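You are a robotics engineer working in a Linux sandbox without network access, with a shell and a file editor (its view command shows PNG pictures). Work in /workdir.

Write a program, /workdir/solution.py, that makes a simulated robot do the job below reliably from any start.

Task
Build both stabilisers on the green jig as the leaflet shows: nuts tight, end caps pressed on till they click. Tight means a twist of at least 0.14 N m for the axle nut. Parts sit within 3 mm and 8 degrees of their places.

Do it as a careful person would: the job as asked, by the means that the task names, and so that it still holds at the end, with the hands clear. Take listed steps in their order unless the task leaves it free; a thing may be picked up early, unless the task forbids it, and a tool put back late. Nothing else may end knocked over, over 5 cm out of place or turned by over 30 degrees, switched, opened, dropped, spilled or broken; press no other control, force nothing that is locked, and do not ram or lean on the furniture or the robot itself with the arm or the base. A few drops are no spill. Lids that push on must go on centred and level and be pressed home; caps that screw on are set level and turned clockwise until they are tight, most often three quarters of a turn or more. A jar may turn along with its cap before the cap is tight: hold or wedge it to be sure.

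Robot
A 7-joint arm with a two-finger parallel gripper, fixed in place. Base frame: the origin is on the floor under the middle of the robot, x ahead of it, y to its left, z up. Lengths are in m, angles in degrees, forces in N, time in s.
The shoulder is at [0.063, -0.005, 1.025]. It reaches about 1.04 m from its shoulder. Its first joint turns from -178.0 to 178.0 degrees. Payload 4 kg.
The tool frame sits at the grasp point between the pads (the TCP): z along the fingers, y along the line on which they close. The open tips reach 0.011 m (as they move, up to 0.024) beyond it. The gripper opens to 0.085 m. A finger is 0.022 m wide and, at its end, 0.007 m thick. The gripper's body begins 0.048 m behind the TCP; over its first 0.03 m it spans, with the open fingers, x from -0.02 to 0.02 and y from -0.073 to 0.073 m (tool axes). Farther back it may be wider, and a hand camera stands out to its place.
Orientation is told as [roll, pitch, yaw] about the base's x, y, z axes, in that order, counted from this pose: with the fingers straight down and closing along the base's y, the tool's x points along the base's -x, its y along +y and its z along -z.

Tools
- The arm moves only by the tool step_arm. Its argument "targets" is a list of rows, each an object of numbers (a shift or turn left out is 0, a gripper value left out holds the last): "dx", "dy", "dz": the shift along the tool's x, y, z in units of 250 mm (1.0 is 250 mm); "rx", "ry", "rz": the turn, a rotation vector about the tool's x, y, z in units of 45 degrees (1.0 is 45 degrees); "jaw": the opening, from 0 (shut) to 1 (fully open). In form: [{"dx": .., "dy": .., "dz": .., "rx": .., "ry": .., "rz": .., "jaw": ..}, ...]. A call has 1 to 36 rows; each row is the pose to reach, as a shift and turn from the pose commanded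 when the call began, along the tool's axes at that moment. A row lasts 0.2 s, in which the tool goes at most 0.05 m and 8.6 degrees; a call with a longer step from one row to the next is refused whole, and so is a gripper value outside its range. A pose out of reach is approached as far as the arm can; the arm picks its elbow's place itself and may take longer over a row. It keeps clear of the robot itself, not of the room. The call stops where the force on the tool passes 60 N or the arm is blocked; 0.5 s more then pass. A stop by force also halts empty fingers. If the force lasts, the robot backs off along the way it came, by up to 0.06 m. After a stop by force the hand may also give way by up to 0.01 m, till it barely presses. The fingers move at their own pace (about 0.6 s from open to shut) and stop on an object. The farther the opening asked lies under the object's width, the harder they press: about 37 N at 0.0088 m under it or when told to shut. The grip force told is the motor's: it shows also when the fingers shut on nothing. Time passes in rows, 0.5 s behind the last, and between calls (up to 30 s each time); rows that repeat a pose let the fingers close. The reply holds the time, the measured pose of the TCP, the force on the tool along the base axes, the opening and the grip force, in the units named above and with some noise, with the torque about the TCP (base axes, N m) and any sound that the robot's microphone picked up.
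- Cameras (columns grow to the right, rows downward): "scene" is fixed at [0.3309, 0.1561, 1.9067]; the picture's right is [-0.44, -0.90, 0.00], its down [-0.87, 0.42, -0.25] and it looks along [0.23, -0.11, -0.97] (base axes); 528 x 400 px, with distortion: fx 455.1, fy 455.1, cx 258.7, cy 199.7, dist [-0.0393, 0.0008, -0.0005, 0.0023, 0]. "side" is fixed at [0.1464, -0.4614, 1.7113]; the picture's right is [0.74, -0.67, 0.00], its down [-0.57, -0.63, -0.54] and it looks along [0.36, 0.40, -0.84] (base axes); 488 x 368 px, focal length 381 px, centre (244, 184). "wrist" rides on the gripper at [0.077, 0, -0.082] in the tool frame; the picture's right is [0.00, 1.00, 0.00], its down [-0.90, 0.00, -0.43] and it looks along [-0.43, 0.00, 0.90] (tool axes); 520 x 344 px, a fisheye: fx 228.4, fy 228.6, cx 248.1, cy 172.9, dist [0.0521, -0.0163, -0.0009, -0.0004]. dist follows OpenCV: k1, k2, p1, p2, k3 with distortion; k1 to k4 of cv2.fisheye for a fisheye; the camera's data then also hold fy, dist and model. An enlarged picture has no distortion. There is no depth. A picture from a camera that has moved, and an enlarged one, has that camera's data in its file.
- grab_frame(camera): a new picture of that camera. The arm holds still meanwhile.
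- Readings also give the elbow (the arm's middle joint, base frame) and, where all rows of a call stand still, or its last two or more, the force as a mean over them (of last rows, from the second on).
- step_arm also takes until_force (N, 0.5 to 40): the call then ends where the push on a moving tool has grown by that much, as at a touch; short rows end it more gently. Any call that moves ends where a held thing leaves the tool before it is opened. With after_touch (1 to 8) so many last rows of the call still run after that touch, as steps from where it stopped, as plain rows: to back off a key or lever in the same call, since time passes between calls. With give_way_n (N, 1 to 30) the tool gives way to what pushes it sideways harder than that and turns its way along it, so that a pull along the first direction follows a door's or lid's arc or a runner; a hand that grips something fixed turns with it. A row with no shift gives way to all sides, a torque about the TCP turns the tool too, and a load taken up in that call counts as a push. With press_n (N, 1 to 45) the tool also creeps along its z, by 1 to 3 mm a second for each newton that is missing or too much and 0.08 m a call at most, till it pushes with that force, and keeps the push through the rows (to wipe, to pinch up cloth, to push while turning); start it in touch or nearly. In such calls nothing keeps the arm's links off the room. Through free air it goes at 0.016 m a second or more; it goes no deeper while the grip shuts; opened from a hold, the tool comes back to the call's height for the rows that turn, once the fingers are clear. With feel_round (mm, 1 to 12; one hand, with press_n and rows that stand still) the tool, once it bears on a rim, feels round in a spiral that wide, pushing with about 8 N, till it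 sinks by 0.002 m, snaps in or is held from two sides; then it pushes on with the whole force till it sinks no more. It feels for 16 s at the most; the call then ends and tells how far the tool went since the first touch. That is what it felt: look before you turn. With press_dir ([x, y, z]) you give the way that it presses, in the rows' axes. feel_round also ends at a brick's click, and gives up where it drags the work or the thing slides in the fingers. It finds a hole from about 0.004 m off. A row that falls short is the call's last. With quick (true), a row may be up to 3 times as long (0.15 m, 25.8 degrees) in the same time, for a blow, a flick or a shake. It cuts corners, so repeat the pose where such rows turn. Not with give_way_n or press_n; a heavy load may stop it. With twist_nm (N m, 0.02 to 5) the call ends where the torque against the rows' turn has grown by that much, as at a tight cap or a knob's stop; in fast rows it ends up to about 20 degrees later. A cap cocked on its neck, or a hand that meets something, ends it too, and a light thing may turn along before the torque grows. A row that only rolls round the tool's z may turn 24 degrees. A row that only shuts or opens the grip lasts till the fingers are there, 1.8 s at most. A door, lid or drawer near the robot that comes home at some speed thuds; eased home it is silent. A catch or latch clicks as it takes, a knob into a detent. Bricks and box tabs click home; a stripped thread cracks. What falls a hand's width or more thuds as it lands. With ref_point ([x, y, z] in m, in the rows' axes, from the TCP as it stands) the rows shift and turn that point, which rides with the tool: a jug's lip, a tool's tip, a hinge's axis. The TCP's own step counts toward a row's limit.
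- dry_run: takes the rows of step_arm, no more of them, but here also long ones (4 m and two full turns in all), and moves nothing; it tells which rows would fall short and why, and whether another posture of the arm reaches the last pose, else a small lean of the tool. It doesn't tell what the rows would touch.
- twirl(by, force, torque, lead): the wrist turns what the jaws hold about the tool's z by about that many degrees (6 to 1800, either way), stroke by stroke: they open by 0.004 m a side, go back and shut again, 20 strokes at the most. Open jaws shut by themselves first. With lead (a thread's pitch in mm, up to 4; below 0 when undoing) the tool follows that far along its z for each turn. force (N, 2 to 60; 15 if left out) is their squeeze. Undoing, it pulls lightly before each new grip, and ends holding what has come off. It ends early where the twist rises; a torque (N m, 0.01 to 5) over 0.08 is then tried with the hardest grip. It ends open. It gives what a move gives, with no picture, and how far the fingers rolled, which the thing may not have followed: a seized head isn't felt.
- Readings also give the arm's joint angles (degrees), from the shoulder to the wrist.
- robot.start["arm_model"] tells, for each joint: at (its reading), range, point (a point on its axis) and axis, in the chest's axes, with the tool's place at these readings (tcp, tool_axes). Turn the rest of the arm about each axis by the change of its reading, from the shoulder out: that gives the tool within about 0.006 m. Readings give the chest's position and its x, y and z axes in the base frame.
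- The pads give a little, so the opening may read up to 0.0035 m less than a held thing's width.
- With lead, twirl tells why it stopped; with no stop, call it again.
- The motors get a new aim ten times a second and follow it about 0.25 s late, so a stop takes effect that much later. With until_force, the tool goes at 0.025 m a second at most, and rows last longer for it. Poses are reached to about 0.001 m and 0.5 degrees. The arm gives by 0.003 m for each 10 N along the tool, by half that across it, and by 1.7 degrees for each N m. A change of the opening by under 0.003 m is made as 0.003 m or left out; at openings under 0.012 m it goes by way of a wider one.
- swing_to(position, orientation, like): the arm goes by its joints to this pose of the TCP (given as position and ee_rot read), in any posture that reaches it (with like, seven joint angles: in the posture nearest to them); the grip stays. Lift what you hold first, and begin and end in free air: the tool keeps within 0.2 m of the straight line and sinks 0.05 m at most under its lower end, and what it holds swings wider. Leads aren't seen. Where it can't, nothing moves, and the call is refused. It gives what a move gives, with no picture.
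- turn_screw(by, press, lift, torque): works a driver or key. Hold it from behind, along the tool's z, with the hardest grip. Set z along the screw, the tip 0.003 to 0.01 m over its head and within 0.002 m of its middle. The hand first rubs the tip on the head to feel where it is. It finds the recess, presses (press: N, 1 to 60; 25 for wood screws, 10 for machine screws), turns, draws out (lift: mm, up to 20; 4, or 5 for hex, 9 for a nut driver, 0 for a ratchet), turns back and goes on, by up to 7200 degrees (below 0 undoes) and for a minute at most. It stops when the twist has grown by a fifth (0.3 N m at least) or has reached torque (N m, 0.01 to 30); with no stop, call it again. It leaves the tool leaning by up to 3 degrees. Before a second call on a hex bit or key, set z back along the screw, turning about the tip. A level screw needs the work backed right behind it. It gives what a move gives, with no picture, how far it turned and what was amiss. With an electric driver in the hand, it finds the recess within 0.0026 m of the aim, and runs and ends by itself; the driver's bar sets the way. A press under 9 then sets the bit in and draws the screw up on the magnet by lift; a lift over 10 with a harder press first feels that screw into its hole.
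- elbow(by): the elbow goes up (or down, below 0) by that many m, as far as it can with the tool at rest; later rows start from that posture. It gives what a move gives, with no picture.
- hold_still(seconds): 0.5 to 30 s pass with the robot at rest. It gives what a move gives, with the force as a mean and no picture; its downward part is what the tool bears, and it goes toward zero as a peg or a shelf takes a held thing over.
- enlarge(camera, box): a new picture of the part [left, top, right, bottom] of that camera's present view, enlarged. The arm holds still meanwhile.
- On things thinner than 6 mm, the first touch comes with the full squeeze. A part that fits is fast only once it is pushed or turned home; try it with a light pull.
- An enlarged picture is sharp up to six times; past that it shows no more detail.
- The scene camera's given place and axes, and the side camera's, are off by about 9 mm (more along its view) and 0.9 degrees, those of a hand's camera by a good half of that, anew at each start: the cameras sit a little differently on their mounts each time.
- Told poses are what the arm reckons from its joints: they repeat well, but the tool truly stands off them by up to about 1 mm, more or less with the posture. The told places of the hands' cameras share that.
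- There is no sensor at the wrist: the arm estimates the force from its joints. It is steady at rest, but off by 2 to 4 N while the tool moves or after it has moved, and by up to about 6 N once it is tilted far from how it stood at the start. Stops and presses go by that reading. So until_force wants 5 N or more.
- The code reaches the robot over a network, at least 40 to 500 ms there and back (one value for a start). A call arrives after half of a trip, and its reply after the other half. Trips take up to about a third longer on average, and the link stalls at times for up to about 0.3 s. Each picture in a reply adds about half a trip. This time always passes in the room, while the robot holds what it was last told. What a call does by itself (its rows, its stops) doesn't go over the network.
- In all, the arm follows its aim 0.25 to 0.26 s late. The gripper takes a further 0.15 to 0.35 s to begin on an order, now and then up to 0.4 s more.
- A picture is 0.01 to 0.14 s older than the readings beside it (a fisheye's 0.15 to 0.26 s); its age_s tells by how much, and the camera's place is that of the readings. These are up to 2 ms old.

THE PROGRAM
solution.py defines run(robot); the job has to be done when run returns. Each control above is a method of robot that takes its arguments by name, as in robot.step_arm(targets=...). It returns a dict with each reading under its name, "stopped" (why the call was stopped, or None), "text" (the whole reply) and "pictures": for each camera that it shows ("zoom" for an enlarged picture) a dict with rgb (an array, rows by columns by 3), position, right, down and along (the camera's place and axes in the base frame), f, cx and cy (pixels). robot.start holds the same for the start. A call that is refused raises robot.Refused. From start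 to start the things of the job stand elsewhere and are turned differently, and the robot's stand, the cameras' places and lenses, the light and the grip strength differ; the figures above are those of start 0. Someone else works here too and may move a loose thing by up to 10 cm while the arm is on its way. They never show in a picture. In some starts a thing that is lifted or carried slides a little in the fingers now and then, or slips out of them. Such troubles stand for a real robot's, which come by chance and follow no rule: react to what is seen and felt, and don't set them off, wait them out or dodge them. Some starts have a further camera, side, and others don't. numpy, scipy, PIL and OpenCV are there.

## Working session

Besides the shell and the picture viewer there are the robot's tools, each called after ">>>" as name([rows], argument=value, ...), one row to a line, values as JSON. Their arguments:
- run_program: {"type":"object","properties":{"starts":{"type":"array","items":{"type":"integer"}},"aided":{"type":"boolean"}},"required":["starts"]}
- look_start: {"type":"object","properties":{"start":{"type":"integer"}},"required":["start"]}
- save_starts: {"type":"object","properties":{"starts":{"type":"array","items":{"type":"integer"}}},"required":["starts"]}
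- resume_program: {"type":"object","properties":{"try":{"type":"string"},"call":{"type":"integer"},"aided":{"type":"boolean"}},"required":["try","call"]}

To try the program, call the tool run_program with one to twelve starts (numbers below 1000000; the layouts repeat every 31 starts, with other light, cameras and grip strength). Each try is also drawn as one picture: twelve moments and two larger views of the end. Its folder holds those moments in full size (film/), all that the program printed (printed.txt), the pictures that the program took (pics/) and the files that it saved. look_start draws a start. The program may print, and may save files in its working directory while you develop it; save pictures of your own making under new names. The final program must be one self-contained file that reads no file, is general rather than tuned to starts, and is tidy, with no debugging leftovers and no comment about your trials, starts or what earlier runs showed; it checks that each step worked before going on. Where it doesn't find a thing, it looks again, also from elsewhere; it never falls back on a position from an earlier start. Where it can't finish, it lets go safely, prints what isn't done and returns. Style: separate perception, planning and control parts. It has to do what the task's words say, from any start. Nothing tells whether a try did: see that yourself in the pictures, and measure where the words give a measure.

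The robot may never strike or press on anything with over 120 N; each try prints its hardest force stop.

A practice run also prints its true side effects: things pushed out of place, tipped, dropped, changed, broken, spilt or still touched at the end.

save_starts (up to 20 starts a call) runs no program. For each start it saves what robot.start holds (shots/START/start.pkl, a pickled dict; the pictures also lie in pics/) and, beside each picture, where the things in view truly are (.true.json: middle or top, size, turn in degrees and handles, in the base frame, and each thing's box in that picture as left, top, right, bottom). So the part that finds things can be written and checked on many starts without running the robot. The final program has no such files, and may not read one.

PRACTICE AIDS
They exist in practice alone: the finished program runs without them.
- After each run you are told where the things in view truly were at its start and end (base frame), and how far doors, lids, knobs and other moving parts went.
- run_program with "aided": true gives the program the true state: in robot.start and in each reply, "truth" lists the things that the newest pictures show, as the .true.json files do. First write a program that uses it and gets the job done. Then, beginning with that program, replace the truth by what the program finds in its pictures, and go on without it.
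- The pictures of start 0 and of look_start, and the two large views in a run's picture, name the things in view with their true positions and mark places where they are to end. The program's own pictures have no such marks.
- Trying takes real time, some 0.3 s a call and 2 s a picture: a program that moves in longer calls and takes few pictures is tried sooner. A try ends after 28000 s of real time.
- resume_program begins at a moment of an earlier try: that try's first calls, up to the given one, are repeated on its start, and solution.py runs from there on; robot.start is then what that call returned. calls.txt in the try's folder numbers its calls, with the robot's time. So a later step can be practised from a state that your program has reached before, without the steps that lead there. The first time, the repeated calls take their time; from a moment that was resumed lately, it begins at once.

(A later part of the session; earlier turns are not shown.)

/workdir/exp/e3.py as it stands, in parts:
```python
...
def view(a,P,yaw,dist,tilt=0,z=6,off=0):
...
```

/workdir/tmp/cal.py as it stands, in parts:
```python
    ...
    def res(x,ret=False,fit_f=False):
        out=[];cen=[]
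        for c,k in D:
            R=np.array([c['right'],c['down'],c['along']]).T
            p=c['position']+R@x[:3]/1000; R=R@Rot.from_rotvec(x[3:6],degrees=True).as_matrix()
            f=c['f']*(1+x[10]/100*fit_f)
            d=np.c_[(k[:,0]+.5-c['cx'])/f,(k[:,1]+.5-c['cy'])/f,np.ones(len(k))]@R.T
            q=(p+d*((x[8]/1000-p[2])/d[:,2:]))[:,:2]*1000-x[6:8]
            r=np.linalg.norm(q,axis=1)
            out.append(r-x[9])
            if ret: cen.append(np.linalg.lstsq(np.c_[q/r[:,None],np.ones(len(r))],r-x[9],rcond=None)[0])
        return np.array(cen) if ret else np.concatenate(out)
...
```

```bash
cd /workdir && mkdir -p src && cat > src/00_head.py <<'EOF'
"""Builds the two stabilisers on the green jig, in the order of the leaflet.

Lengths are in mm and angles in degrees; poses are 4 x 4 matrices. The file has five
parts: geometry and part models, perception, planning, control, and the job itself.
"""
import itertools

import cv2
import numpy as np
from scipy import ndimage
from scipy.optimize import least_squares
from scipy.spatial.transform import Rotation

EOF
cat > src/10_geometry.py <<'EOF'

# ======================================================================================
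# Geometry
# ======================================================================================

UP = np.array([0.0, 0.0, 1.0])
inverse = np.linalg.inv
norm = np.linalg.norm


def frame(axes, place):
    pose = np.eye(4)
    pose[:3, :3], pose[:3, 3] = axes, place
    return pose


def shift(x=0.0, y=0.0, z=0.0):
    return frame(np.eye(3), (x, y, z))


def turn(axis, degrees):
    i, j = {"x": (1, 2), "y": (2, 0), "z": (0, 1)}[axis]
    c, s = np.cos(np.radians(degrees)), np.sin(np.radians(degrees))
    pose = np.eye(4)
    pose[i, i], pose[i, j], pose[j, i], pose[j, j] = c, -s, s, c
    return pose


def small_motion(values):
    """The pose for a shift (three values) and a rotation vector (three values)."""
    return frame(Rotation.from_rotvec(values[3:], degrees=True).as_matrix(), values[:3])


def motion_values(pose):
    return np.r_[pose[:3, 3], Rotation.from_matrix(pose[:3, :3]).as_rotvec(degrees=True)]


def placed(pose, points):
    return np.asarray(points, float) @ pose[:3, :3].T + pose[:3, 3]


def unit(vectors):
    return vectors / np.maximum(norm(vectors, axis=-1, keepdims=True), 1e-9)


def heading(vector):
    return np.degrees(np.arctan2(vector[1], vector[0]))


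def wrapped(angle, period=360.0):
    return (angle + period / 2) % period - period / 2


def angle_between(a, b):
    return np.degrees(np.arccos(np.clip(unit(a) @ unit(b), -1, 1)))


def tilt_of(pose):
    return angle_between(pose[:3, 2], UP)


def swing(a, b):
    """The shortest rotation that takes direction a to direction b."""
    return Rotation.from_rotvec(unit(np.cross(a, b)) * angle_between(a, b), degrees=True).as_matrix()


def levelled(pose):
    return frame(swing(pose[:3, 2], UP) @ pose[:3, :3], pose[:3, 3])


def along(a, b, step):
    """Evenly spaced points between a and b."""
    a, b = np.asarray(a, float), np.asarray(b, float)
    count = max(1, int(round(norm(b - a) / step)))
    return a + (b - a) * ((np.arange(count) + 0.5) / count)[:, None]


class Round:
    """A convex body of revolution about z, given by (radius, height) pairs from below."""

    def __init__(self, *profile, at=np.eye(4)):
        self.at, self.back = at, inverse(at)
        self.profile = np.array([(0, profile[0][1]), *profile, (0, profile[-1][1])], float)
        self.normals = unit(np.diff(self.profile, axis=0)) @ [[0, -1], [1, 0]]
        self.offsets = (self.normals * self.profile[1:]).sum(1)

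    def distance(self, points, overshoot=0.0):
        local = placed(self.back, points)
        radius, height = np.hypot(local[..., 0], local[..., 1]), local[..., 2]
        return np.max([radius * n[0] + height * n[1] - offset - overshoot * abs(n[1])
                       for n, offset in zip(self.normals, self.offsets)], axis=0)

    def _ring(self, radius, height, step):
        angles = np.linspace(0, 2 * np.pi, max(6, int(2 * np.pi * radius / step)), endpoint=False)
        outward = np.c_[np.cos(angles), np.sin(angles), np.zeros(len(angles))]
        return radius * outward + height * UP, outward

    def edges(self, eye, step):
        """Points and tangents of the creases, and of the outline as seen from the eye."""
        eye = placed(self.back, eye)
        points, tangents = [], []
        for corner, below, above in zip(self.profile[1:], self.normals, self.normals[1:]):
            ring, outward = self._ring(*corner, step)
            facing = [((eye - ring) * (n[0] * outward + n[1] * UP)).sum(1) > 0 for n in (below, above)]
            drawn = (facing[0] != facing[1]) | (below @ above < 0.85)
            points.append(ring[drawn])
            tangents.append(np.cross(UP, outward[drawn]))
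        for a, b, n, offset in zip(self.profile[1:-2], self.profile[2:], self.normals[1:], self.offsets[1:]):
            cosine = (offset - n[1] * eye[2]) / (n[0] * np.hypot(*eye[:2]) + 1e-9)
            for side in (-1, 1) if abs(cosine) < 1 else ():
                angle = np.arctan2(eye[1], eye[0]) + side * np.arccos(cosine)
                plane = np.array([[np.cos(angle), np.sin(angle), 0], UP])
                points.append(along(a, b, step) @ plane)
                tangents.append(np.tile(unit(b - a) @ plane, (len(points[-1]), 1)))
        return placed(self.at, np.vstack(points)), np.vstack(tangents) @ self.at[:3, :3].T

    def skin(self, step):
        """Points and normals spread over the surface."""
        points, normals = [], []
        for a, b, n in zip(self.profile, self.profile[1:], self.normals):
            for radius, height in along(a, b, step):
                ring, outward = self._ring(radius, height, step)
                points.append(ring)
                normals.append(n[0] * outward + n[1] * UP)
        return placed(self.at, np.vstack(points)), np.vstack(normals) @ self.at[:3, :3].T


class Prism:
    """A convex polygon (corners anticlockwise) drawn out along z from low to high."""

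    def __init__(self, corners, low, high, at=np.eye(4)):
        corners = np.array(corners, float)
        self.foot, self.top = (placed(at, np.c_[corners, np.full(len(corners), z)]) for z in (low, high))
        axis = at[:3, 2]
        walls = unit(np.cross(np.roll(self.foot, -1, 0) - self.foot, axis))
        self.normals = np.vstack([walls, -axis, axis])
        self.offsets = (self.normals * np.vstack([self.foot, self.foot[0], self.top[0]])).sum(1)
        self.is_end = np.r_[np.zeros(len(walls)), 1, 1]

    def distance(self, points, overshoot=0.0):
        return (points @ self.normals.T - self.offsets - overshoot * self.is_end).max(-1)

    def edges(self, eye, step):
        lines = [*zip(self.foot, np.roll(self.foot, -1, 0)), *zip(self.top, np.roll(self.top, -1, 0)),
                 *zip(self.foot, self.top)]
        points = [along(a, b, step) for a, b in lines]
        tangents = [np.tile(unit(b - a), (len(p), 1)) for (a, b), p in zip(lines, points)]
        return np.vstack(points), np.vstack(tangents)

    def skin(self, step):
        following = np.roll(np.arange(len(self.foot)), -1)
        faces = [np.array([self.foot[i], self.foot[j], self.top[j], self.top[i]]) for i, j in enumerate(following)]
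        points, normals = [], []
        for face, normal in zip([*faces, self.foot, self.top], self.normals):
            first = unit(face[1] - face[0])
            axes = np.array([first, np.cross(normal, first)])
            flat = (face - face[0]) @ axes.T
            spans = [along([low], [high], step)[:, 0] for low, high in zip(flat.min(0), flat.max(0))]
            grid = face[0] + np.array(list(itertools.product(*spans))) @ axes
            points.append(grid[self.distance(grid) < 0.01])
            normals.append(np.tile(normal, (len(points[-1]), 1)))
        return np.vstack(points), np.vstack(normals)


def tube(radius, low, high, x=0.0, y=0.0):
    return Round((radius, low), (radius, high), at=shift(x, y))


def box(xs, ys, zs, at=np.eye(4)):
    (x0, x1), (y0, y1) = sorted(xs), sorted(ys)
    return Prism([(x0, y0), (x1, y0), (x1, y1), (x0, y1)], *sorted(zs), at=at)


def hexagon(across_flats, low, high):
    """A hexagonal prism with two flats facing along x."""
    angles = np.radians(np.arange(30, 390, 60))
    return Prism(across_flats / np.sqrt(3) * np.c_[np.cos(angles), np.sin(angles)], low, high)


class Shape:
    """Convex solids joined together, less some holes."""

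    def __init__(self, solids, holes=(), step=1.0):
        self.solids, self.holes, self.step = list(solids), list(holes), step
        points, normals = map(np.vstack, zip(*(solid.skin(2 * step) for solid in self.solids)))
        outside = (self.distance(points + 0.2 * normals) > 0.1) & (self.distance(points) < 0.05)
        self.points, self.normals = points[outside], normals[outside]
        rims = np.vstack([solid.edges(1e4 * UP, 2 * step)[0] for solid in self.solids])
        self.hull = np.vstack([self.points, rims])
        self.middle = (self.hull.min(0) + self.hull.max(0)) / 2
        self.radius = norm(self.hull - self.middle, axis=1).max()

    def distance(self, points):
        """Signed distance from the surface; beside corners it errs on the near side."""
        distance = np.min([solid.distance(points) for solid in self.solids], axis=0)
        for hole in self.holes:
            distance = np.maximum(distance, -hole.distance(points, overshoot=0.5))
        return distance

    def hides(self, points, eye):
        """Which of the points this shape hides from the eye."""
        rays = unit(eye - points)
        nearest = ((self.middle - points) * rays).sum(1)
        first = np.maximum(nearest - self.radius, 0)
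        lengths = first[:, None] + np.r_[0.4, 1.0, np.arange(2.0, 2 * self.radius, min(2 * self.step, 3.5))]
        samples = points[:, None] + lengths[..., None] * rays[:, None]
        within = np.all((samples > self.hull.min(0) - 1) & (samples < self.hull.max(0) + 1), axis=-1)
        within[within] = self.distance(samples[within]) < -0.04
        return within.any(1)

    def visible_edges(self, eye):
        points, tangents = map(np.vstack, zip(*(body.edges(eye, self.step) for body in self.solids + self.holes)))
        seen = (np.abs(self.distance(points)) < 0.05) & ~self.hides(points, eye)
        return points[seen], tangents[seen]

EOF
cat > src/30_fit.py <<'EOF'

# ======================================================================================
# Perception: fitting models to pictures
# ======================================================================================

class View:
    """An undistorted picture with the pose of its camera (x right, y down, z ahead)."""

    def __init__(self, rgb, pose, focal, centre, screens=()):
        self.rgb, self.pose, self.focal, self.centre = rgb, pose, focal, np.array(centre, float)
        self.screens = list(screens)  # (shape, pose) of things that block the sight
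        self._smooth = cv2.GaussianBlur(rgb.astype(np.float32), (0, 0), 0.9)
        self._fields = {}

    @property
    def eye(self):
        return self.pose[:3, 3]

    def project(self, points):
        local = (np.asarray(points, float) - self.eye) @ self.pose[:3, :3]
        return self.centre + self.focal * local[..., :2] / np.maximum(local[..., 2:], 1.0)

    def rays(self, pixels):
        flat = (np.asarray(pixels, float) - self.centre) / self.focal
        return np.concatenate([flat, np.ones_like(flat[..., :1])], axis=-1) @ self.pose[:3, :3].T

    def on_plane(self, pixels, point, normal=UP):
        """Where the pixels' rays meet the plane through the point."""
        rays = self.rays(pixels)
        return self.eye + rays * (((point - self.eye) @ normal) / (rays @ normal))[..., None]

    def shows(self, pixels, margin=3):
        return np.all((pixels >= margin) & (pixels <= np.array(self.rgb.shape[1::-1]) - 1 - margin), axis=-1)

    def pixel_size(self, point):
        return max((point - self.eye) @ self.pose[:3, 2], 1.0) / self.focal

    def blocked(self, points):
        hidden = np.zeros(len(points), bool)
        for shape, pose in self.screens:
            back = inverse(pose)
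            hidden |= shape.hides(placed(back, points), placed(back, self.eye))
        return hidden

    def colours(self, pixels):
        pixels = pixels.astype(np.float32)
        return cv2.remap(self._smooth, pixels[..., 0], pixels[..., 1], cv2.INTER_LINEAR,
                         borderMode=cv2.BORDER_REPLICATE)

    def edge_field(self, scale):
        """Edge directions of the picture shrunk by scale, as the cosine and sine of twice the
        normal's angle, each times a weight that nears one on every clear edge."""
        if scale not in self._fields:
            small = cv2.resize(self.rgb.astype(np.float32), None, fx=1 / scale, fy=1 / scale,
                               interpolation=cv2.INTER_AREA)
            small = cv2.GaussianBlur(small, (0, 0), 0.7)
            gx, gy = (cv2.Sobel(small, cv2.CV_32F, *order, scale=1 / 8) for order in ((1, 0), (0, 1)))
            xx, yy, xy = (gx * gx).sum(2), (gy * gy).sum(2), (gx * gy).sum(2)
            floor = 30 + 0.15 * cv2.dilate(xx + yy, np.ones((3, 3)))
            self._fields[scale] = np.dstack([xx - yy, 2 * xy]) / (xx + yy + floor)[..., None]
        return self._fields[scale]


class Outline:
    """The edges of a shape that a view should show."""

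    def __init__(self, view, shape, pose, screened=True):
        self.view = view
        self.points, self.tangents = shape.visible_edges(placed(inverse(pose), view.eye))
        self.total = len(self.points)
        if screened:
            world = placed(pose, self.points)
            seen = view.shows(view.project(world)) & ~view.blocked(world)
            self.points, self.tangents = self.points[seen], self.tangents[seen]

    def drawn(self, pose):
        """Pixels and normals of the edges for this pose of the shape."""
        pixels = self.view.project(placed(pose, self.points))
        ahead = unit(self.view.project(placed(pose, self.points + 0.1 * self.tangents)) - pixels)
        return pixels, ahead @ [[0, -1], [1, 0]]

    def measure(self, pose, reach):
        """Look up to reach pixels to each side of every edge point for an edge of the picture.
        Gives the pixels found, the normals, how far off they lie and how clear they are."""
        pixels, normals = self.drawn(pose)
        steps = np.arange(-reach - 2, reach + 3)
        line = pixels[:, None] + steps[:, None] * normals[:, None]
        sideways = (normals @ [[0, -1], [1, 0]])[:, None]
        left, right = self.view.colours(line - sideways), self.view.colours(line + sideways)
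        middle = (left + right + self.view.colours(line)) / 3
        across = norm(middle[:, 2:] - middle[:, :-2], axis=-1) / 2
        lengthwise = norm(right - left, axis=-1)[:, 2:-2] / 2
        before, peak, after = across[:, :-2], across[:, 1:-1], across[:, 2:]
        clarity = np.clip((peak ** 2 - 6 * lengthwise ** 2) / (peak ** 2 + 9), 0, 1)
        clarity *= (peak >= before) & (peak >= after)
        merit = clarity * np.sqrt(peak) * np.exp(-(steps[2:-2] / reach) ** 2)
        best = np.arange(len(pixels)), merit.argmax(1)
        bend = np.minimum(before[best] - 2 * peak[best] + after[best], -1e-6)
        offsets = best[1] - reach + np.clip((before[best] - after[best]) / (2 * bend), -0.5, 0.5)
        return pixels + offsets[:, None] * normals, normals, offsets, clarity[best]


def slide(view, shape, pose, reach, grain, normal=UP):
    """Slide the shape by up to reach, in a plane, to where its outline best matches the
    picture at a coarseness of grain. Gives the match (at most one) and that pose."""
    middle = placed(pose, shape.middle)
    size = view.pixel_size(middle)
    scale = max(1, int(round(grain / size)))
    field = view.edge_field(scale)
    pixels, normals = Outline(view, shape, pose, screened=False).drawn(pose)
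    if view.shows(pixels, -reach / size).sum() < 8:
        return 0.0, pose
    span = int(np.ceil(reach / size / scale))
    width = 2 * span + 1
    padded = np.pad(field, ((width, width), (width, width), (0, 0)))
    cells = np.round((pixels + 0.5) / scale - 0.5).astype(int) + width - span
    cells = np.clip(cells, 0, np.array(padded.shape[1::-1]) - width)
    doubled = np.c_[normals[:, 0] ** 2 - normals[:, 1] ** 2, 2 * normals.prod(1)].astype(np.float32)
    match = np.zeros((width, width), np.float32)
    for (x, y), (c, s) in zip(cells, doubled):
        window = padded[y:y + width, x:x + width]
        match += c * window[..., 0] + s * window[..., 1]
    row, column = np.unravel_index(match.argmax(), match.shape)
    found = view.on_plane(view.project(middle) + scale * (np.array([column, row]) - span), middle, normal)
    return match.max() / len(cells), shift(*(found - middle)) @ pose


def refine(views, shape, pose, slack, axes=np.eye(3), reach=1.2):
    """Fit the shape's pose to the edges in the views, from up to reach away. Slack tells how
    freely it may shift along and turn about the axes. Gives the share of its edges that the
    pictures bear out, and the pose."""
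    pivot = frame(axes, placed(pose, shape.middle))
    rest, slack = inverse(pivot) @ pose, np.maximum(slack, 1e-4)
    size = np.mean([view.pixel_size(pivot[:3, 3]) for view in views])

    def posed(values):
        return pivot @ small_motion(values) @ rest

    values, outlines = np.zeros(6), []
    for count, share in enumerate((1, 1, 0.7, 0.5, 0.35, 0.25, 0, 0)):
        pixels = max(2, int(round(share * reach / size)))
        if count % 3 == 0:
            outlines = [Outline(view, shape, posed(values)) for view in views]
            outlines = [outline for outline in outlines if len(outline.points) >= 8]
            if not outlines:
                return 0.0, pose
        current, nudged = posed(values), [posed(values + 0.01 * axis) for axis in np.eye(6)]
        rows, errors = [np.diag(1 / slack)], [-values / slack]
        for outline in outlines:
            _, normals, offsets, clarity = outline.measure(current, pixels)
            drawn = outline.view.project(np.array([placed(p, outline.points) for p in (current, *nudged)]))
            weights = np.sqrt(clarity) / (1 + (offsets / (0.6 * pixels)) ** 2) / (0.5 * pixels)
            rows.append(((drawn[1:] - drawn[0]) * normals).sum(-1).T / 0.01 * weights[:, None])
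            errors.append(offsets * weights)
        values = values + np.linalg.lstsq(np.vstack(rows), np.concatenate(errors), rcond=None)[0]
    borne, expected = 0.0, 0.0
    for outline in outlines:
        _, _, offsets, clarity = outline.measure(posed(values), 3)
        borne += (clarity * np.exp(-(offsets / 1.8) ** 4)).sum()
        expected += max(len(outline.points), 0.35 * outline.total)
    return borne / expected, posed(values)

EOF
cat > tools/dev.py <<'EOF'
import glob,json,os,pickle,sys
for f in sorted(glob.glob('/workdir/src/*.py')):
    exec(compile(open(f).read(),f,'exec'))
np.set_printoptions(precision=2,suppress=True,linewidth=170)
def load(f,corr=np.eye(4)):
    c=json.load(open(f[:-3]+'json')); rgb=cv2.imread(f)[...,::-1].copy()
    R=Rotation.from_matrix(np.array([c['right'],c['down'],c['along']]).T).as_matrix()
    return View(rgb,frame(R,np.array(c['position'])*1000)@corr,c['f'],(c['cx']-.5,c['cy']-.5))
def overlay(view,items,k=1,text=None,screened=True):
    im=cv2.resize(view.rgb[...,::-1].copy(),None,fx=k,fy=k,interpolation=cv2.INTER_CUBIC)
    for shape,pose in items:
        o=Outline(view,shape,pose,screened)
        if len(o.points)==0: continue
        px,_=o.drawn(pose); _,_,off,cl=o.measure(pose,3)
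        for p,a,c in zip(px,off,cl):
            q=np.round((p+.5)*k-.5).astype(int)
            cv2.circle(im,(int(q[0]),int(q[1])),1 if k>=1 else 0,(0,255,0) if abs(a)<1.8 and c>.4 else (255,0,255),-1)
    if text: cv2.putText(im,text,(3,14),0,.45,(0,255,255),1)
    return im
def sheet(ims,out,cols=4):
    h=max(i.shape[0] for i in ims);w=max(i.shape[1] for i in ims)
    M=np.zeros((h*((len(ims)+cols-1)//cols),w*min(cols,len(ims)),3),np.uint8)
    for k,i in enumerate(ims): M[k//cols*h:k//cols*h+i.shape[0],k%cols*w:k%cols*w+i.shape[1]]=i
    cv2.imwrite(out,M)
EOF
cat > tmp/cal2.py <<'EOF'
exec(open('/workdir/tools/dev.py').read())
import time
def sock(r,af,h): return Shape([tube(r,-h,0)],[hexagon(af,-h,0)],step=1.)
S=sock(17,17.8,7)
for s,P,yaw in ((0,[617,-2,768.5],-90),(3,[473,400,768.5],-45)):
    V=[load(f) for f in sorted(glob.glob(f'runs/005_start{s}/pics/*zoom.png'))[:15]]
    D=[];ims=[]
    t=time.time()
    for v in V:
        m,T=slide(v,S,shift(*P)@turn('z',yaw),15,.7)
        q,T=refine([v],S,T,[5,5,5,1,1,5])
        o=Outline(v,S,T); px,n,off,cl=o.measure(T,3); k=(cl>.5)&(abs(off)<1.5)
        D.append((v,v.pose.copy(),o.points[k],px[k],n[k])); ims.append(overlay(v,[(S,T)],text=f'{m:.2f} {q:.2f}'))
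    print(time.time()-t)
    sheet(ims[:8],'tmp/a.png')
    def res(x,use,ret=False):
        out=[];c=[]
        for i in use:
            v,p0,pts,px,n=D[i]
            v.pose=p0@small_motion(x[:6])
            outer=np.hypot(pts[:,0],pts[:,1])>14
            pts=pts*np.where(outer[:,None],[x[10]/17,x[10]/17,x[12]/7],[x[11]/17.8,x[11]/17.8,x[12]/7])
            T=shift(*x[6:9])@turn('z',x[9])
            r=((v.project(placed(T,pts))-px)*n).sum(1)*v.pixel_size(x[6:9]); out.append(r)
            if ret: c.append(np.linalg.lstsq(n,r,rcond=None)[0])
        return np.array(c).T if ret else np.concatenate(out)
    for use in (range(15),[0,1,2,3,4,5,6,10,13,14]):
        o=least_squares(res,np.r_[np.zeros(6),P,yaw,17,17.8,7],args=(use,))
        print(s,o.x,np.sqrt(np.mean(o.fun**2))); print(res(o.x,range(15),True))
EOF
python3 tmp/cal2.py
```

```text
0.40929436683654785
0 [  4.01  -0.36   6.91   0.1    0.19  -0.4  617.14  -2.19 768.88 -89.87  17.01  17.8    7.54] 0.1132402082679022
[[-0.05  0.09 -0.05  0.05 -0.03 -0.06 -0.04  0.04  0.22  0.1   0.    0.07 -0.2  -0.09 -0.09]
 [ 0.07 -0.12 -0.09  0.01 -0.19  0.05  0.08  0.1   0.13 -0.23 -0.01  0.12 -0.08  0.07  0.07]]
0 [  3.97   5.92  -6.55   0.06   0.2   -0.4  617.09  -2.16 783.8  -89.93  17.01  17.79   7.53] 0.07658430255116237
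[[-0.03  0.12 -0.11  0.01  0.02 -0.    0.02  0.22  0.26  0.14 -0.    0.09 -0.28 -0.03 -0.03]
 [ 0.03 -0.11 -0.08  0.06 -0.11  0.05  0.01  5.3  -6.15 -6.5  -0.   -6.2   4.99  0.08  0.08]]
0.39837217330932617
3 [  2.12   3.93  -0.05  -0.22   0.29   0.29 473.31 399.83 769.24 -45.05  16.96  17.73   7.46] 0.1060439006417568
[[ 0.01  0.15  0.14  0.05  0.05 -0.08 -0.05  0.1   0.06  0.07  0.   -0.15 -0.07 -0.15 -0.14]
 [-0.18  0.05 -0.   -0.2   0.03 -0.02  0.12  0.07  0.07 -0.07  0.    0.1   0.04 -0.    0.02]]
3 [  2.1    2.87   1.96  -0.24   0.29   0.28 473.28 399.82 767.01 -45.03  16.95  17.71   7.52] 0.1012637395554288
[[-0.02  0.14  0.12  0.05  0.07 -0.03 -0.02  0.11  0.11  0.08  0.   -0.17 -0.09 -0.16 -0.15]
 [-0.19  0.07  0.03 -0.16  0.06 -0.    0.1  -0.68  1.04  0.88  0.    1.05 -0.72  0.02  0.04]]
```

```bash
cd /workdir && cat > src/20_models.py <<'EOF'

# ======================================================================================
# Models of the parts, the jig and the hand
# ======================================================================================

PLATE_HEIGHT = 22.0
SOCKET_HEIGHT = 7.5
SOCKETS = [(-72.0, -48.0), (72.0, -48.0)]
POST_OFFSET = 131.0
POST_HEIGHT = 120.0

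SOCKET = Shape([tube(17, -SOCKET_HEIGHT, 0)], [hexagon(17.75, -SOCKET_HEIGHT, 0)])
JIG = Shape([box((-140, 140), (-100, 100), (-PLATE_HEIGHT, 0)),
             *(tube(17, 0, SOCKET_HEIGHT, x, y) for x, y in SOCKETS),
             *(tube(11, 0, POST_HEIGHT, x, y + POST_OFFSET) for x, y in SOCKETS)], step=5)


def tip_reach(opening):
    """How far the finger tips stand beyond the TCP; they swing on 57 mm links."""
    return np.sqrt(57.15 ** 2 - (opening / 2 - 4.9) ** 2) - 32.8

EOF
cat > src/60_arm.py <<'EOF'

# ======================================================================================
# Control: the arm and its camera
# ======================================================================================

FULL_OPENING = 85.0
POINTING_DOWN = turn("y", 180)


def tool_axes(yaw, lean=0.0):
    """The tool pointing down, turned by yaw; a positive lean lowers the camera's side."""
    return turn("z", yaw) @ POINTING_DOWN @ turn("y", -lean)


class Arm:
    """Moves the tool and keeps its latest readings."""

    def __init__(self, robot):
        self.robot = robot
        self._read(robot.start)
        self.aim = self.pose

    def _read(self, reply):
        self.pose = frame(Rotation.from_euler("xyz", reply["ee_rot"], degrees=True).as_matrix(),
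                          1000 * np.array(reply["position"])) @ POINTING_DOWN
        self.opening = 1000 * reply["grip_width"]
        self.squeeze = reply["finger_force"]
        self.force = np.array(reply["wrist_force"])
        self.joints = np.array(reply["joint angles"])
        self.stopped, self.report = reply["stopped"], reply["text"]
        self.settled = False

    def follow(self, poses, opening=None, **options):
        for first in range(0, len(poses), 36):
            rows = []
            for pose in poses[first:first + 36]:
                values = motion_values(inverse(self.aim) @ pose) / [250, 250, 250, 45, 45, 45]
                rows.append(dict(zip(("dx", "dy", "dz", "rx", "ry", "rz"), values.tolist())))
                if opening is not None:
                    rows[-1]["jaw"] = float(np.clip(opening / FULL_OPENING, 0, 1))
            self._read(self.robot.step_arm(targets=rows, **options))
            self.aim = self.pose if self.stopped else pose
            if self.stopped:
                return False
        return True

    def line(self, goal, step=35.0, turn_step=8.0, **options):
        values = motion_values(inverse(self.aim) @ goal)
        count = int(np.ceil(max(norm(values[:3]) / step, norm(values[3:]) / turn_step, 1)))
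        return self.follow([self.aim @ small_motion(values * k / count) for k in range(1, count + 1)], **options)

    def move(self, goal, **options):
        self.aim = self.pose
        return self.line(goal, **options)

    def settle(self):
        if not self.settled:
            self._read(self.robot.hold_still(seconds=0.5))
            self.settled = True


class Camera:
    """The hand camera. Its given place is off by a correction that has to be measured."""

    def __init__(self, robot, arm):
        self.robot, self.arm = robot, arm
        self.lens = robot.start["pictures"]["wrist"]
        self.given_mount = inverse(arm.pose) @ self._given_pose(self.lens)
        self.correction = np.eye(4)
        self.pictures = 0

    @staticmethod
    def _given_pose(picture):
        axes = np.array([picture["right"], picture["down"], picture["along"]]).T
        return frame(Rotation.from_matrix(axes).as_matrix(), 1000 * np.array(picture["position"]))

    @property
    def mount(self):
        return self.given_mount @ self.correction

    def _box(self, point, radius):
        """The part of the fisheye picture that holds a ball of this radius round the point."""
        local = placed(inverse(self.arm.pose @ self.mount), point)
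        half = max(radius * norm(local) / local[2] ** 2, 0.19)
        corners = local[:2] / local[2] + half * np.array([(-1, -1), (1, -1), (1, 1), (-1, 1)])
        angle = np.arctan(norm(corners, axis=1, keepdims=True))
        bent = angle * np.polyval([*self.lens["dist"][::-1], 1], angle ** 2)
        pixels = (self.lens["cx"], self.lens["cy"]) + self.lens["f"] * bent * unit(corners)
        pixels = np.sort(np.clip(pixels, 0, self.lens["rgb"].shape[1::-1]), axis=0)
        return [int(round(value)) for value in (*pixels[1], *pixels[2])]

    def look(self, point, radius):
        self.arm.settle()
        picture = self.robot.enlarge(camera="wrist", box=self._box(point, radius))["pictures"]["zoom"]
        given = self._given_pose(picture)
        self.pictures += 1
        if self.pictures <= 10:
            change = motion_values(inverse(self.arm.pose @ self.given_mount) @ given)
            self.given_mount = self.given_mount @ small_motion(change / self.pictures)
        view = View(np.asarray(picture["rgb"]), given @ self.correction, picture["f"],
                    (picture["cx"] - 0.5, picture["cy"] - 0.5))
        view.tool = given @ inverse(self.given_mount)
        return view

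EOF
cat > exp/devhead.py <<'EOF'

import pickle as _pk, time as _time
_LOG=open('log.txt','w'); _T0=_time.time()
np.set_printoptions(precision=2,suppress=True,linewidth=200)
def log(*a): print(f'[{_time.time()-_T0:.0f}]',*a,file=_LOG,flush=True)
_VIEWS=[]
_look=Camera.look
def _look2(self,*a,tag='',**k):
    v=_look(self,*a,**k)
    _VIEWS.append(dict(pose=v.pose,tool=v.tool,focal=v.focal,centre=v.centre,tag=tag,args=a,opening=self.arm.opening,joints=self.arm.joints,corr=self.correction))
    _pk.dump(_VIEWS,open('views.pkl','wb'))
    return v
Camera.look=_look2
EOF
cat > exp/e4.py <<'EOF'
def run(robot):
    arm=Arm(robot); cam=Camera(robot,arm); T=robot.start['truth']
    _pk.dump(T,open('truth.pkl','wb'))
    j=[t for t in T if 'jig' in t['name']][0]
    J=shift(1000*j['centre'][0],1000*j['centre'][1],762)@turn('z',j['yaw'])
    def az(P): return heading(np.array(P[:2])-[60,0])
    def view(P,rel,lean,dist,off=0):
        A=tool_axes(az(P)+rel,lean); C=A@cam.mount@turn('x',off)
        arm.move(shift(*(P-placed(C,[0,0,dist])))@A); log(arm.stopped,arm.joints)
    a=az(arm.pose[:3,3])
    arm.move(shift(*arm.pose[:2,3],1080)@tool_axes(a-100,-10))
    arm.move(shift(60)@turn('z',a)@shift(380,0,1080)@tool_axes(-180,-35)); log(arm.stopped,arm.joints)
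    cam.look(placed(arm.pose@cam.mount,[0,-20,400]),500,tag='wide')
    S=[placed(J,[x,y,7.5]) for x,y in SOCKETS]; M=(S[0]+S[1])/2
    for rel,lean,dist in [(-180,-25,260),(-270,0,220),(-180,10,200),(-90,0,220)]:
        view(M,rel,lean,dist,8)
        for s in S: cam.look(s,35,tag='cal')
    arm.line(arm.aim,opening=30); cam.look(placed(arm.pose,[0,0,15]),25,tag='fing')
    arm.line(arm.aim,opening=85)
    view(placed(J,[0,0,50]),-180,-35,300,8); cam.look(placed(J,[0,0,30]),150,tag='jig')
    for x in (-500,-300,-100,100,300,500):
        P=placed(J,[x,-90,-22])
        for lean in range(-15,-60,-5):
            A=tool_axes(j['yaw']+90-180+0.5*(az(P)-j['yaw']-90),lean); C=A@cam.mount@turn('x',10)
            G=shift(*(P-placed(C,[0,0,400])))@A
            if norm(placed(G,[0,0,-310])-[60,0,1025])<710: break
        arm.move(G); log(lean,arm.stopped,arm.joints)
        for y in (-175,10): cam.look(placed(J,[x,y,-22]),125,tag='survey')
    seen=set()
    for t in T:
        P=1000*np.array(t['centre']); n=t['name'].split()[-1]
        if n=='jig' or np.hypot(P[0]-60,P[1])>(740 if t['tilt']>20 else 640) or (n in seen and t['tilt']<20): continue
        seen.add(n); big=n in('wheel','bracket','bolt')
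        view(P,-180,-25,330)
        for rel,lean in ([(-110,0),(-250,0)] if np.hypot(P[0]-60,P[1])<700 else [(-150,-25),(-210,-25)]):
            view(P,rel,lean,290 if big else 250); cam.look(P,{'wheel':65,'bracket':90,'bolt':45}.get(n,25),tag=n)
        view(P,-180,-25,330)
EOF
cat src/*.py exp/devhead.py exp/e4.py > solution.py
```

```text
(no output)
```

>>> run_program(starts=[7,10,13,15,19], aided=true)

```text
start 7: the program ran to its end; ended at 156 s after 99 calls; force stops 0; side effects: none; picture: runs/006_start7/film.png
truly, at the start (base frame, m): stabiliser jig middle [0.491, 0.52, 0.818], turned -45.0 degrees; axle bolt middle [0.028, 0.804, 0.784], turned 14.0 degrees; brass bush middle [0.168, 0.677, 0.771], turned -46.0 degrees; stabiliser wheel middle [0.107, 0.74, 0.77], turned -46.0 degrees; wide washer middle [0.24, 0.674, 0.762], turned -46.0 degrees; wide washer middle [0.204, 0.64, 0.762], turned -46.0 degrees; spacer middle [0.148, 0.536, 0.746], turned -136.0 degrees; cranked bracket middle [0.277, 0.578, 0.796], turned -46.0 degrees; axle bolt middle [0.616, 0.293, 0.796], turned 85.0 degrees; brass bush middle [0.66, 0.207, 0.771], turned -47.0 degrees; stabiliser wheel middle [0.771, 0.074, 0.767], turned 119.0 degrees; wide washer middle [0.661, 0.279, 0.762], turned -47.0 degrees; wide washer middle [0.625, 0.245, 0.762], turned -47.0 degrees; spacer middle [0.486, 0.209, 0.746], turned 168.0 degrees; cranked bracket middle [0.566, 0.32, 0.796], turned -47.0 degrees; axle nut middle [0.283, 0.689, 0.749], turned -134.0 degrees
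truly, at the end (base frame, m): stabiliser jig middle [0.491, 0.52, 0.818], turned -45.0 degrees; axle bolt middle [0.028, 0.804, 0.784], turned 14.0 degrees; brass bush middle [0.168, 0.677, 0.771], turned -46.0 degrees; stabiliser wheel middle [0.107, 0.74, 0.77], turned -46.0 degrees; wide washer middle [0.24, 0.674, 0.762], turned -46.0 degrees; wide washer middle [0.204, 0.64, 0.762], turned -46.0 degrees; spacer middle [0.148, 0.536, 0.746], turned -136.0 degrees; cranked bracket middle [0.277, 0.578, 0.796], turned -46.0 degrees; axle bolt middle [0.616, 0.293, 0.796], turned 85.0 degrees; brass bush middle [0.66, 0.207, 0.771], turned -47.0 degrees; stabiliser wheel middle [0.771, 0.074, 0.767], turned 119.0 degrees; wide washer middle [0.661, 0.279, 0.762], turned -47.0 degrees; wide washer middle [0.625, 0.245, 0.762], turned -47.0 degrees; spacer middle [0.486, 0.209, 0.746], turned 168.0 degrees; cranked bracket middle [0.566, 0.32, 0.796], turned -47.0 degrees; axle nut middle [0.283, 0.689, 0.749], turned -134.0 degrees

start 10: the program ran to its end; ended at 194 s after 107 calls; force stops 0; side effects: none; picture: runs/006_start10/film.png
truly, at the start (base frame, m): stabiliser jig middle [0.491, 0.449, 0.818], turned -45.0 degrees; axle bolt middle [0.187, 0.436, 0.784], turned -33.0 degrees; brass bush middle [0.161, 0.61, 0.771], turned -45.0 degrees; stabiliser wheel middle [0.122, 0.707, 0.77], turned -119.0 degrees; wide washer middle [0.233, 0.608, 0.762], turned -45.0 degrees; wide washer middle [0.198, 0.573, 0.762], turned -45.0 degrees; spacer middle [-0.015, 0.628, 0.746], turned 93.0 degrees; cranked bracket middle [0.272, 0.512, 0.796], turned -45.0 degrees; axle bolt middle [0.68, 0.16, 0.796], turned -44.0 degrees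; brass bush middle [0.65, 0.126, 0.771], turned -44.0 degrees; stabiliser wheel middle [0.741, 0.02, 0.77], turned -61.0 degrees; wide washer middle [0.648, 0.199, 0.762], turned -44.0 degrees; wide washer middle [0.613, 0.163, 0.762], turned -44.0 degrees; spacer middle [0.568, 0.074, 0.749], turned -43.0 degrees; cranked bracket middle [0.551, 0.236, 0.796], turned -44.0 degrees; axle nut middle [0.1, 0.573, 0.757], turned 142.0 degrees
truly, at the end (base frame, m): stabiliser jig middle [0.491, 0.449, 0.818], turned -45.0 degrees; axle bolt middle [0.187, 0.436, 0.784], turned -33.0 degrees; brass bush middle [0.161, 0.61, 0.771], turned -45.0 degrees; stabiliser wheel middle [0.122, 0.707, 0.77], turned -119.0 degrees; wide washer middle [0.233, 0.608, 0.762], turned -45.0 degrees; wide washer middle [0.198, 0.573, 0.762], turned -45.0 degrees; spacer middle [-0.015, 0.628, 0.746], turned 93.0 degrees; cranked bracket middle [0.272, 0.512, 0.796], turned -45.0 degrees; axle bolt middle [0.68, 0.16, 0.796], turned -44.0 degrees; brass bush middle [0.65, 0.126, 0.771], turned -44.0 degrees; stabiliser wheel middle [0.741, 0.02, 0.77], turned -61.0 degrees; wide washer middle [0.648, 0.199, 0.762], turned -44.0 degrees; wide washer middle [0.613, 0.163, 0.762], turned -44.0 degrees; spacer middle [0.568, 0.074, 0.749], turned -43.0 degrees; cranked bracket middle [0.551, 0.236, 0.796], turned -44.0 degrees; axle nut middle [0.1, 0.573, 0.757], turned 142.0 degrees

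start 13: the program ran to its end; ended at 158 s after 107 calls; force stops 0; side effects: none; picture: runs/006_start13/film.png
truly, at the start (base frame, m): stabiliser jig middle [0.456, 0.484, 0.818], turned -45.0 degrees; axle bolt middle [0.028, 0.549, 0.747], turned -78.0 degrees; brass bush middle [0.124, 0.651, 0.771], turned -48.0 degrees; stabiliser wheel middle [-0.009, 0.75, 0.769], turned 68.0 degrees; wide washer middle [0.196, 0.647, 0.762], turned -48.0 degrees; wide washer middle [0.159, 0.613, 0.762], turned -48.0 degrees; spacer middle [0.277, 0.414, 0.746], turned 176.0 degrees; cranked bracket middle [0.229, 0.549, 0.796], turned -48.0 degrees; axle bolt middle [0.414, 0.335, 0.784], turned 70.0 degrees; brass bush middle [0.617, 0.154, 0.771], turned -45.0 degrees; stabiliser wheel middle [0.614, 0.02, 0.768], turned 61.0 degrees; wide washer middle [0.615, 0.226, 0.762], turned -45.0 degrees; wide washer middle [0.58, 0.191, 0.762], turned -45.0 degrees; spacer middle [0.472, 0.147, 0.746], turned -14.0 degrees; cranked bracket middle [0.519, 0.264, 0.796], turned -45.0 degrees; axle nut middle [0.071, 0.501, 0.745], turned 153.0 degrees
truly, at the end (base frame, m): stabiliser jig middle [0.456, 0.484, 0.818], turned -45.0 degrees; axle bolt middle [0.028, 0.549, 0.747], turned -78.0 degrees; brass bush middle [0.124, 0.651, 0.771], turned -48.0 degrees; stabiliser wheel middle [-0.009, 0.75, 0.769], turned 68.0 degrees; wide washer middle [0.196, 0.647, 0.762], turned -48.0 degrees; wide washer middle [0.159, 0.613, 0.762], turned -48.0 degrees; spacer middle [0.277, 0.414, 0.746], turned 176.0 degrees; cranked bracket middle [0.229, 0.549, 0.796], turned -48.0 degrees; axle bolt middle [0.414, 0.335, 0.784], turned 70.0 degrees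; brass bush middle [0.617, 0.154, 0.771], turned -45.0 degrees; stabiliser wheel middle [0.614, 0.02, 0.768], turned 61.0 degrees; wide washer middle [0.615, 0.226, 0.762], turned -45.0 degrees; wide washer middle [0.58, 0.191, 0.762], turned -45.0 degrees; spacer middle [0.472, 0.147, 0.746], turned -14.0 degrees; cranked bracket middle [0.519, 0.264, 0.796], turned -45.0 degrees; axle nut middle [0.071, 0.501, 0.745], turned 153.0 degrees

start 15: the program ran to its end; ended at 167 s after 115 calls; force stops 0; side effects: none; picture: runs/006_start15/film.png
truly, at the start (base frame, m): stabiliser jig middle [0.456, 0.484, 0.818], turned -45.0 degrees; axle bolt middle [0.168, 0.783, 0.77], turned 62.0 degrees; brass bush middle [0.129, 0.636, 0.771], turned -46.0 degrees; stabiliser wheel middle [0.017, 0.784, 0.766], turned 38.0 degrees; wide washer middle [0.201, 0.634, 0.762], turned -46.0 degrees; wide washer middle [0.165, 0.599, 0.762], turned -46.0 degrees; spacer middle [0.15, 0.446, 0.746], turned -22.0 degrees; cranked bracket middle [0.238, 0.537, 0.796], turned -46.0 degrees; axle bolt middle [0.451, 0.126, 0.784], turned 22.0 degrees; brass bush middle [0.619, 0.161, 0.771], turned -42.0 degrees; stabiliser wheel middle [0.684, 0.102, 0.77], turned -42.0 degrees; wide washer middle [0.613, 0.233, 0.762], turned -42.0 degrees; wide washer middle [0.58, 0.195, 0.762], turned -42.0 degrees; spacer middle [0.56, 0.081, 0.749], turned -42.0 degrees; cranked bracket middle [0.515, 0.266, 0.796], turned -42.0 degrees; axle nut middle [0.274, 0.335, 0.745], turned -71.0 degrees
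truly, at the end (base frame, m): stabiliser jig middle [0.456, 0.484, 0.818], turned -45.0 degrees; axle bolt middle [0.168, 0.783, 0.77], turned 62.0 degrees; brass bush middle [0.129, 0.636, 0.771], turned -46.0 degrees; stabiliser wheel middle [0.017, 0.784, 0.766], turned 38.0 degrees; wide washer middle [0.201, 0.634, 0.762], turned -46.0 degrees; wide washer middle [0.165, 0.599, 0.762], turned -46.0 degrees; spacer middle [0.15, 0.446, 0.746], turned -22.0 degrees; cranked bracket middle [0.238, 0.537, 0.796], turned -46.0 degrees; axle bolt middle [0.451, 0.126, 0.784], turned 22.0 degrees; brass bush middle [0.619, 0.161, 0.771], turned -42.0 degrees; stabiliser wheel middle [0.684, 0.102, 0.77], turned -42.0 degrees; wide washer middle [0.613, 0.233, 0.762], turned -42.0 degrees; wide washer middle [0.58, 0.195, 0.762], turned -42.0 degrees; spacer middle [0.56, 0.081, 0.749], turned -42.0 degrees; cranked bracket middle [0.515, 0.266, 0.796], turned -42.0 degrees; axle nut middle [0.274, 0.335, 0.745], turned -71.0 degrees

start 19: the program ran to its end; ended at 148 s after 99 calls; force stops 0; side effects: none; picture: runs/006_start19/film.png
truly, at the start (base frame, m): stabiliser jig middle [0.421, 0.52, 0.818], turned -45.0 degrees; axle bolt middle [-0.011, 0.648, 0.784], turned 18.0 degrees; brass bush middle [0.091, 0.68, 0.771], turned -45.0 degrees; stabiliser wheel middle [0.031, 0.823, 0.77], turned -138.0 degrees; wide washer middle [0.163, 0.679, 0.762], turned -45.0 degrees; wide washer middle [0.127, 0.643, 0.762], turned -45.0 degrees; spacer middle [0.282, 0.785, 0.746], turned 125.0 degrees; cranked bracket middle [0.201, 0.583, 0.796], turned -45.0 degrees; axle bolt middle [0.458, 0.13, 0.784], turned -111.0 degrees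; brass bush middle [0.593, 0.196, 0.771], turned -45.0 degrees; stabiliser wheel middle [0.655, 0.134, 0.77], turned -45.0 degrees; wide washer middle [0.591, 0.268, 0.762], turned -45.0 degrees; wide washer middle [0.556, 0.233, 0.762], turned -45.0 degrees; spacer middle [0.309, 0.384, 0.746], turned -5.0 degrees; cranked bracket middle [0.494, 0.306, 0.796], turned -45.0 degrees; axle nut middle [-0.08, 0.765, 0.745], turned -21.0 degrees
truly, at the end (base frame, m): stabiliser jig middle [0.421, 0.52, 0.818], turned -45.0 degrees; axle bolt middle [-0.011, 0.648, 0.784], turned 18.0 degrees; brass bush middle [0.091, 0.68, 0.771], turned -45.0 degrees; stabiliser wheel middle [0.031, 0.823, 0.77], turned -138.0 degrees; wide washer middle [0.163, 0.679, 0.762], turned -45.0 degrees; wide washer middle [0.127, 0.643, 0.762], turned -45.0 degrees; spacer middle [0.282, 0.785, 0.746], turned 125.0 degrees; cranked bracket middle [0.201, 0.583, 0.796], turned -45.0 degrees; axle bolt middle [0.458, 0.13, 0.784], turned -111.0 degrees; brass bush middle [0.593, 0.196, 0.771], turned -45.0 degrees; stabiliser wheel middle [0.655, 0.134, 0.77], turned -45.0 degrees; wide washer middle [0.591, 0.268, 0.762], turned -45.0 degrees; wide washer middle [0.556, 0.233, 0.762], turned -45.0 degrees; spacer middle [0.309, 0.384, 0.746], turned -5.0 degrees; cranked bracket middle [0.494, 0.306, 0.796], turned -45.0 degrees; axle nut middle [-0.08, 0.765, 0.745], turned -21.0 degrees
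```

```bash
cd /workdir; ls runs/006_start7; grep -v None runs/006*/log.txt | head; tail -n 1 runs/006*/log.txt; cat >> tools/dev.py <<'EOF'
def loadrun(run):
    D=pickle.load(open(f'/workdir/runs/{run}/views.pkl','rb')); F=sorted(glob.glob(f'/workdir/runs/{run}/pics/*zoom.png'),key=lambda f:int(f.split('/')[-1].split('_')[0]))
    out=[]
    for d,f in zip(D,F):
        v=View(cv2.imread(f)[...,::-1].copy(),d['pose'],d['focal'],d['centre']); v.tool=d['tool']; v.d=d; v.tag=d['tag']; v.file=f; out.append(v)
    return out
EOF
cat > tmp/t.py <<'EOF'
exec(open('/workdir/tools/dev.py').read())
ims=[]
for s in (10,15):
    V=loadrun(f'006_start{s}')
    print([(v.tag,round(v.focal)) for v in V])
    ims+=[overlay(v,[],k=.75,text=f'{s} {v.tag}') for v in V if v.tag in('survey',)]
    if s==10: ims+=[overlay(V[0],[],k=.75)]
sheet(ims,'tmp/a.png',5)
EOF
python3 tmp/t.py
```

```text
calls.txt
film
film.png
log.txt
pics
printed.txt
solution.py
truth.pkl
views.pkl
==> runs/006_start10/log.txt <==
[289] None [ 46.2  32.7 -61.3  99.2  48.3  46.8 -40.3]

==> runs/006_start13/log.txt <==
[229] None [ 64.9  13.9 -28.4 113.9  15.5  29.5 -14.3]

==> runs/006_start15/log.txt <==
[266] None [ 80.8  -2.5  23.1 130.9   2.4  26.4  -1.9]

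==> runs/006_start19/log.txt <==
[256] None [ 43.6   7.  -15.  121.    5.8  27.3  -6. ]

==> runs/006_start7/log.txt <==
[237] None [ 49.1  47.3 -49.2  68.7  46.1  55.8 -27.6]
[('wide', 215), ('cal', 1370), ('cal', 1374), ('cal', 1360), ('cal', 1223), ('cal', 1360), ('cal', 1368), ('cal', 1238), ('cal', 1364), ('fing', 1206), ('jig', 547), ('survey', 843), ('survey', 716), ('survey', 849), ('survey', 718), ('survey', 851), ('survey', 714), ('survey', 852), ('survey', 714), ('survey', 851), ('survey', 716), ('survey', 846), ('survey', 716), ('bolt', 1370), ('bolt', 1370), ('bush', 1370), ('bush', 1370), ('washer', 1370), ('washer', 1370), ('spacer', 1368), ('spacer', 1370), ('bracket', 836), ('bracket', 836), ('spacer', 1370), ('spacer', 1370), ('nut', 1370), ('nut', 1370)]
[('wide', 215), ('cal', 1362), ('cal', 1362), ('cal', 1360), ('cal', 1216), ('cal', 1331), ('cal', 1364), ('cal', 1233), ('cal', 1362), ('fing', 1208), ('jig', 548), ('survey', 829), ('survey', 731), ('survey', 851), ('survey', 714), ('survey', 844), ('survey', 714), ('survey', 849), ('survey', 709), ('survey', 851), ('survey', 716), ('survey', 851), ('survey', 717), ('bush', 1370), ('bush', 1352), ('washer', 1370), ('washer', 1370), ('spacer', 1370), ('spacer', 1370), ('bracket', 837), ('bracket', 836), ('bolt', 1370), ('bolt', 1354), ('wheel', 1155), ('wheel', 1155), ('spacer', 1370), ('spacer', 1370), ('nut', 1370), ('nut', 1370)]
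```

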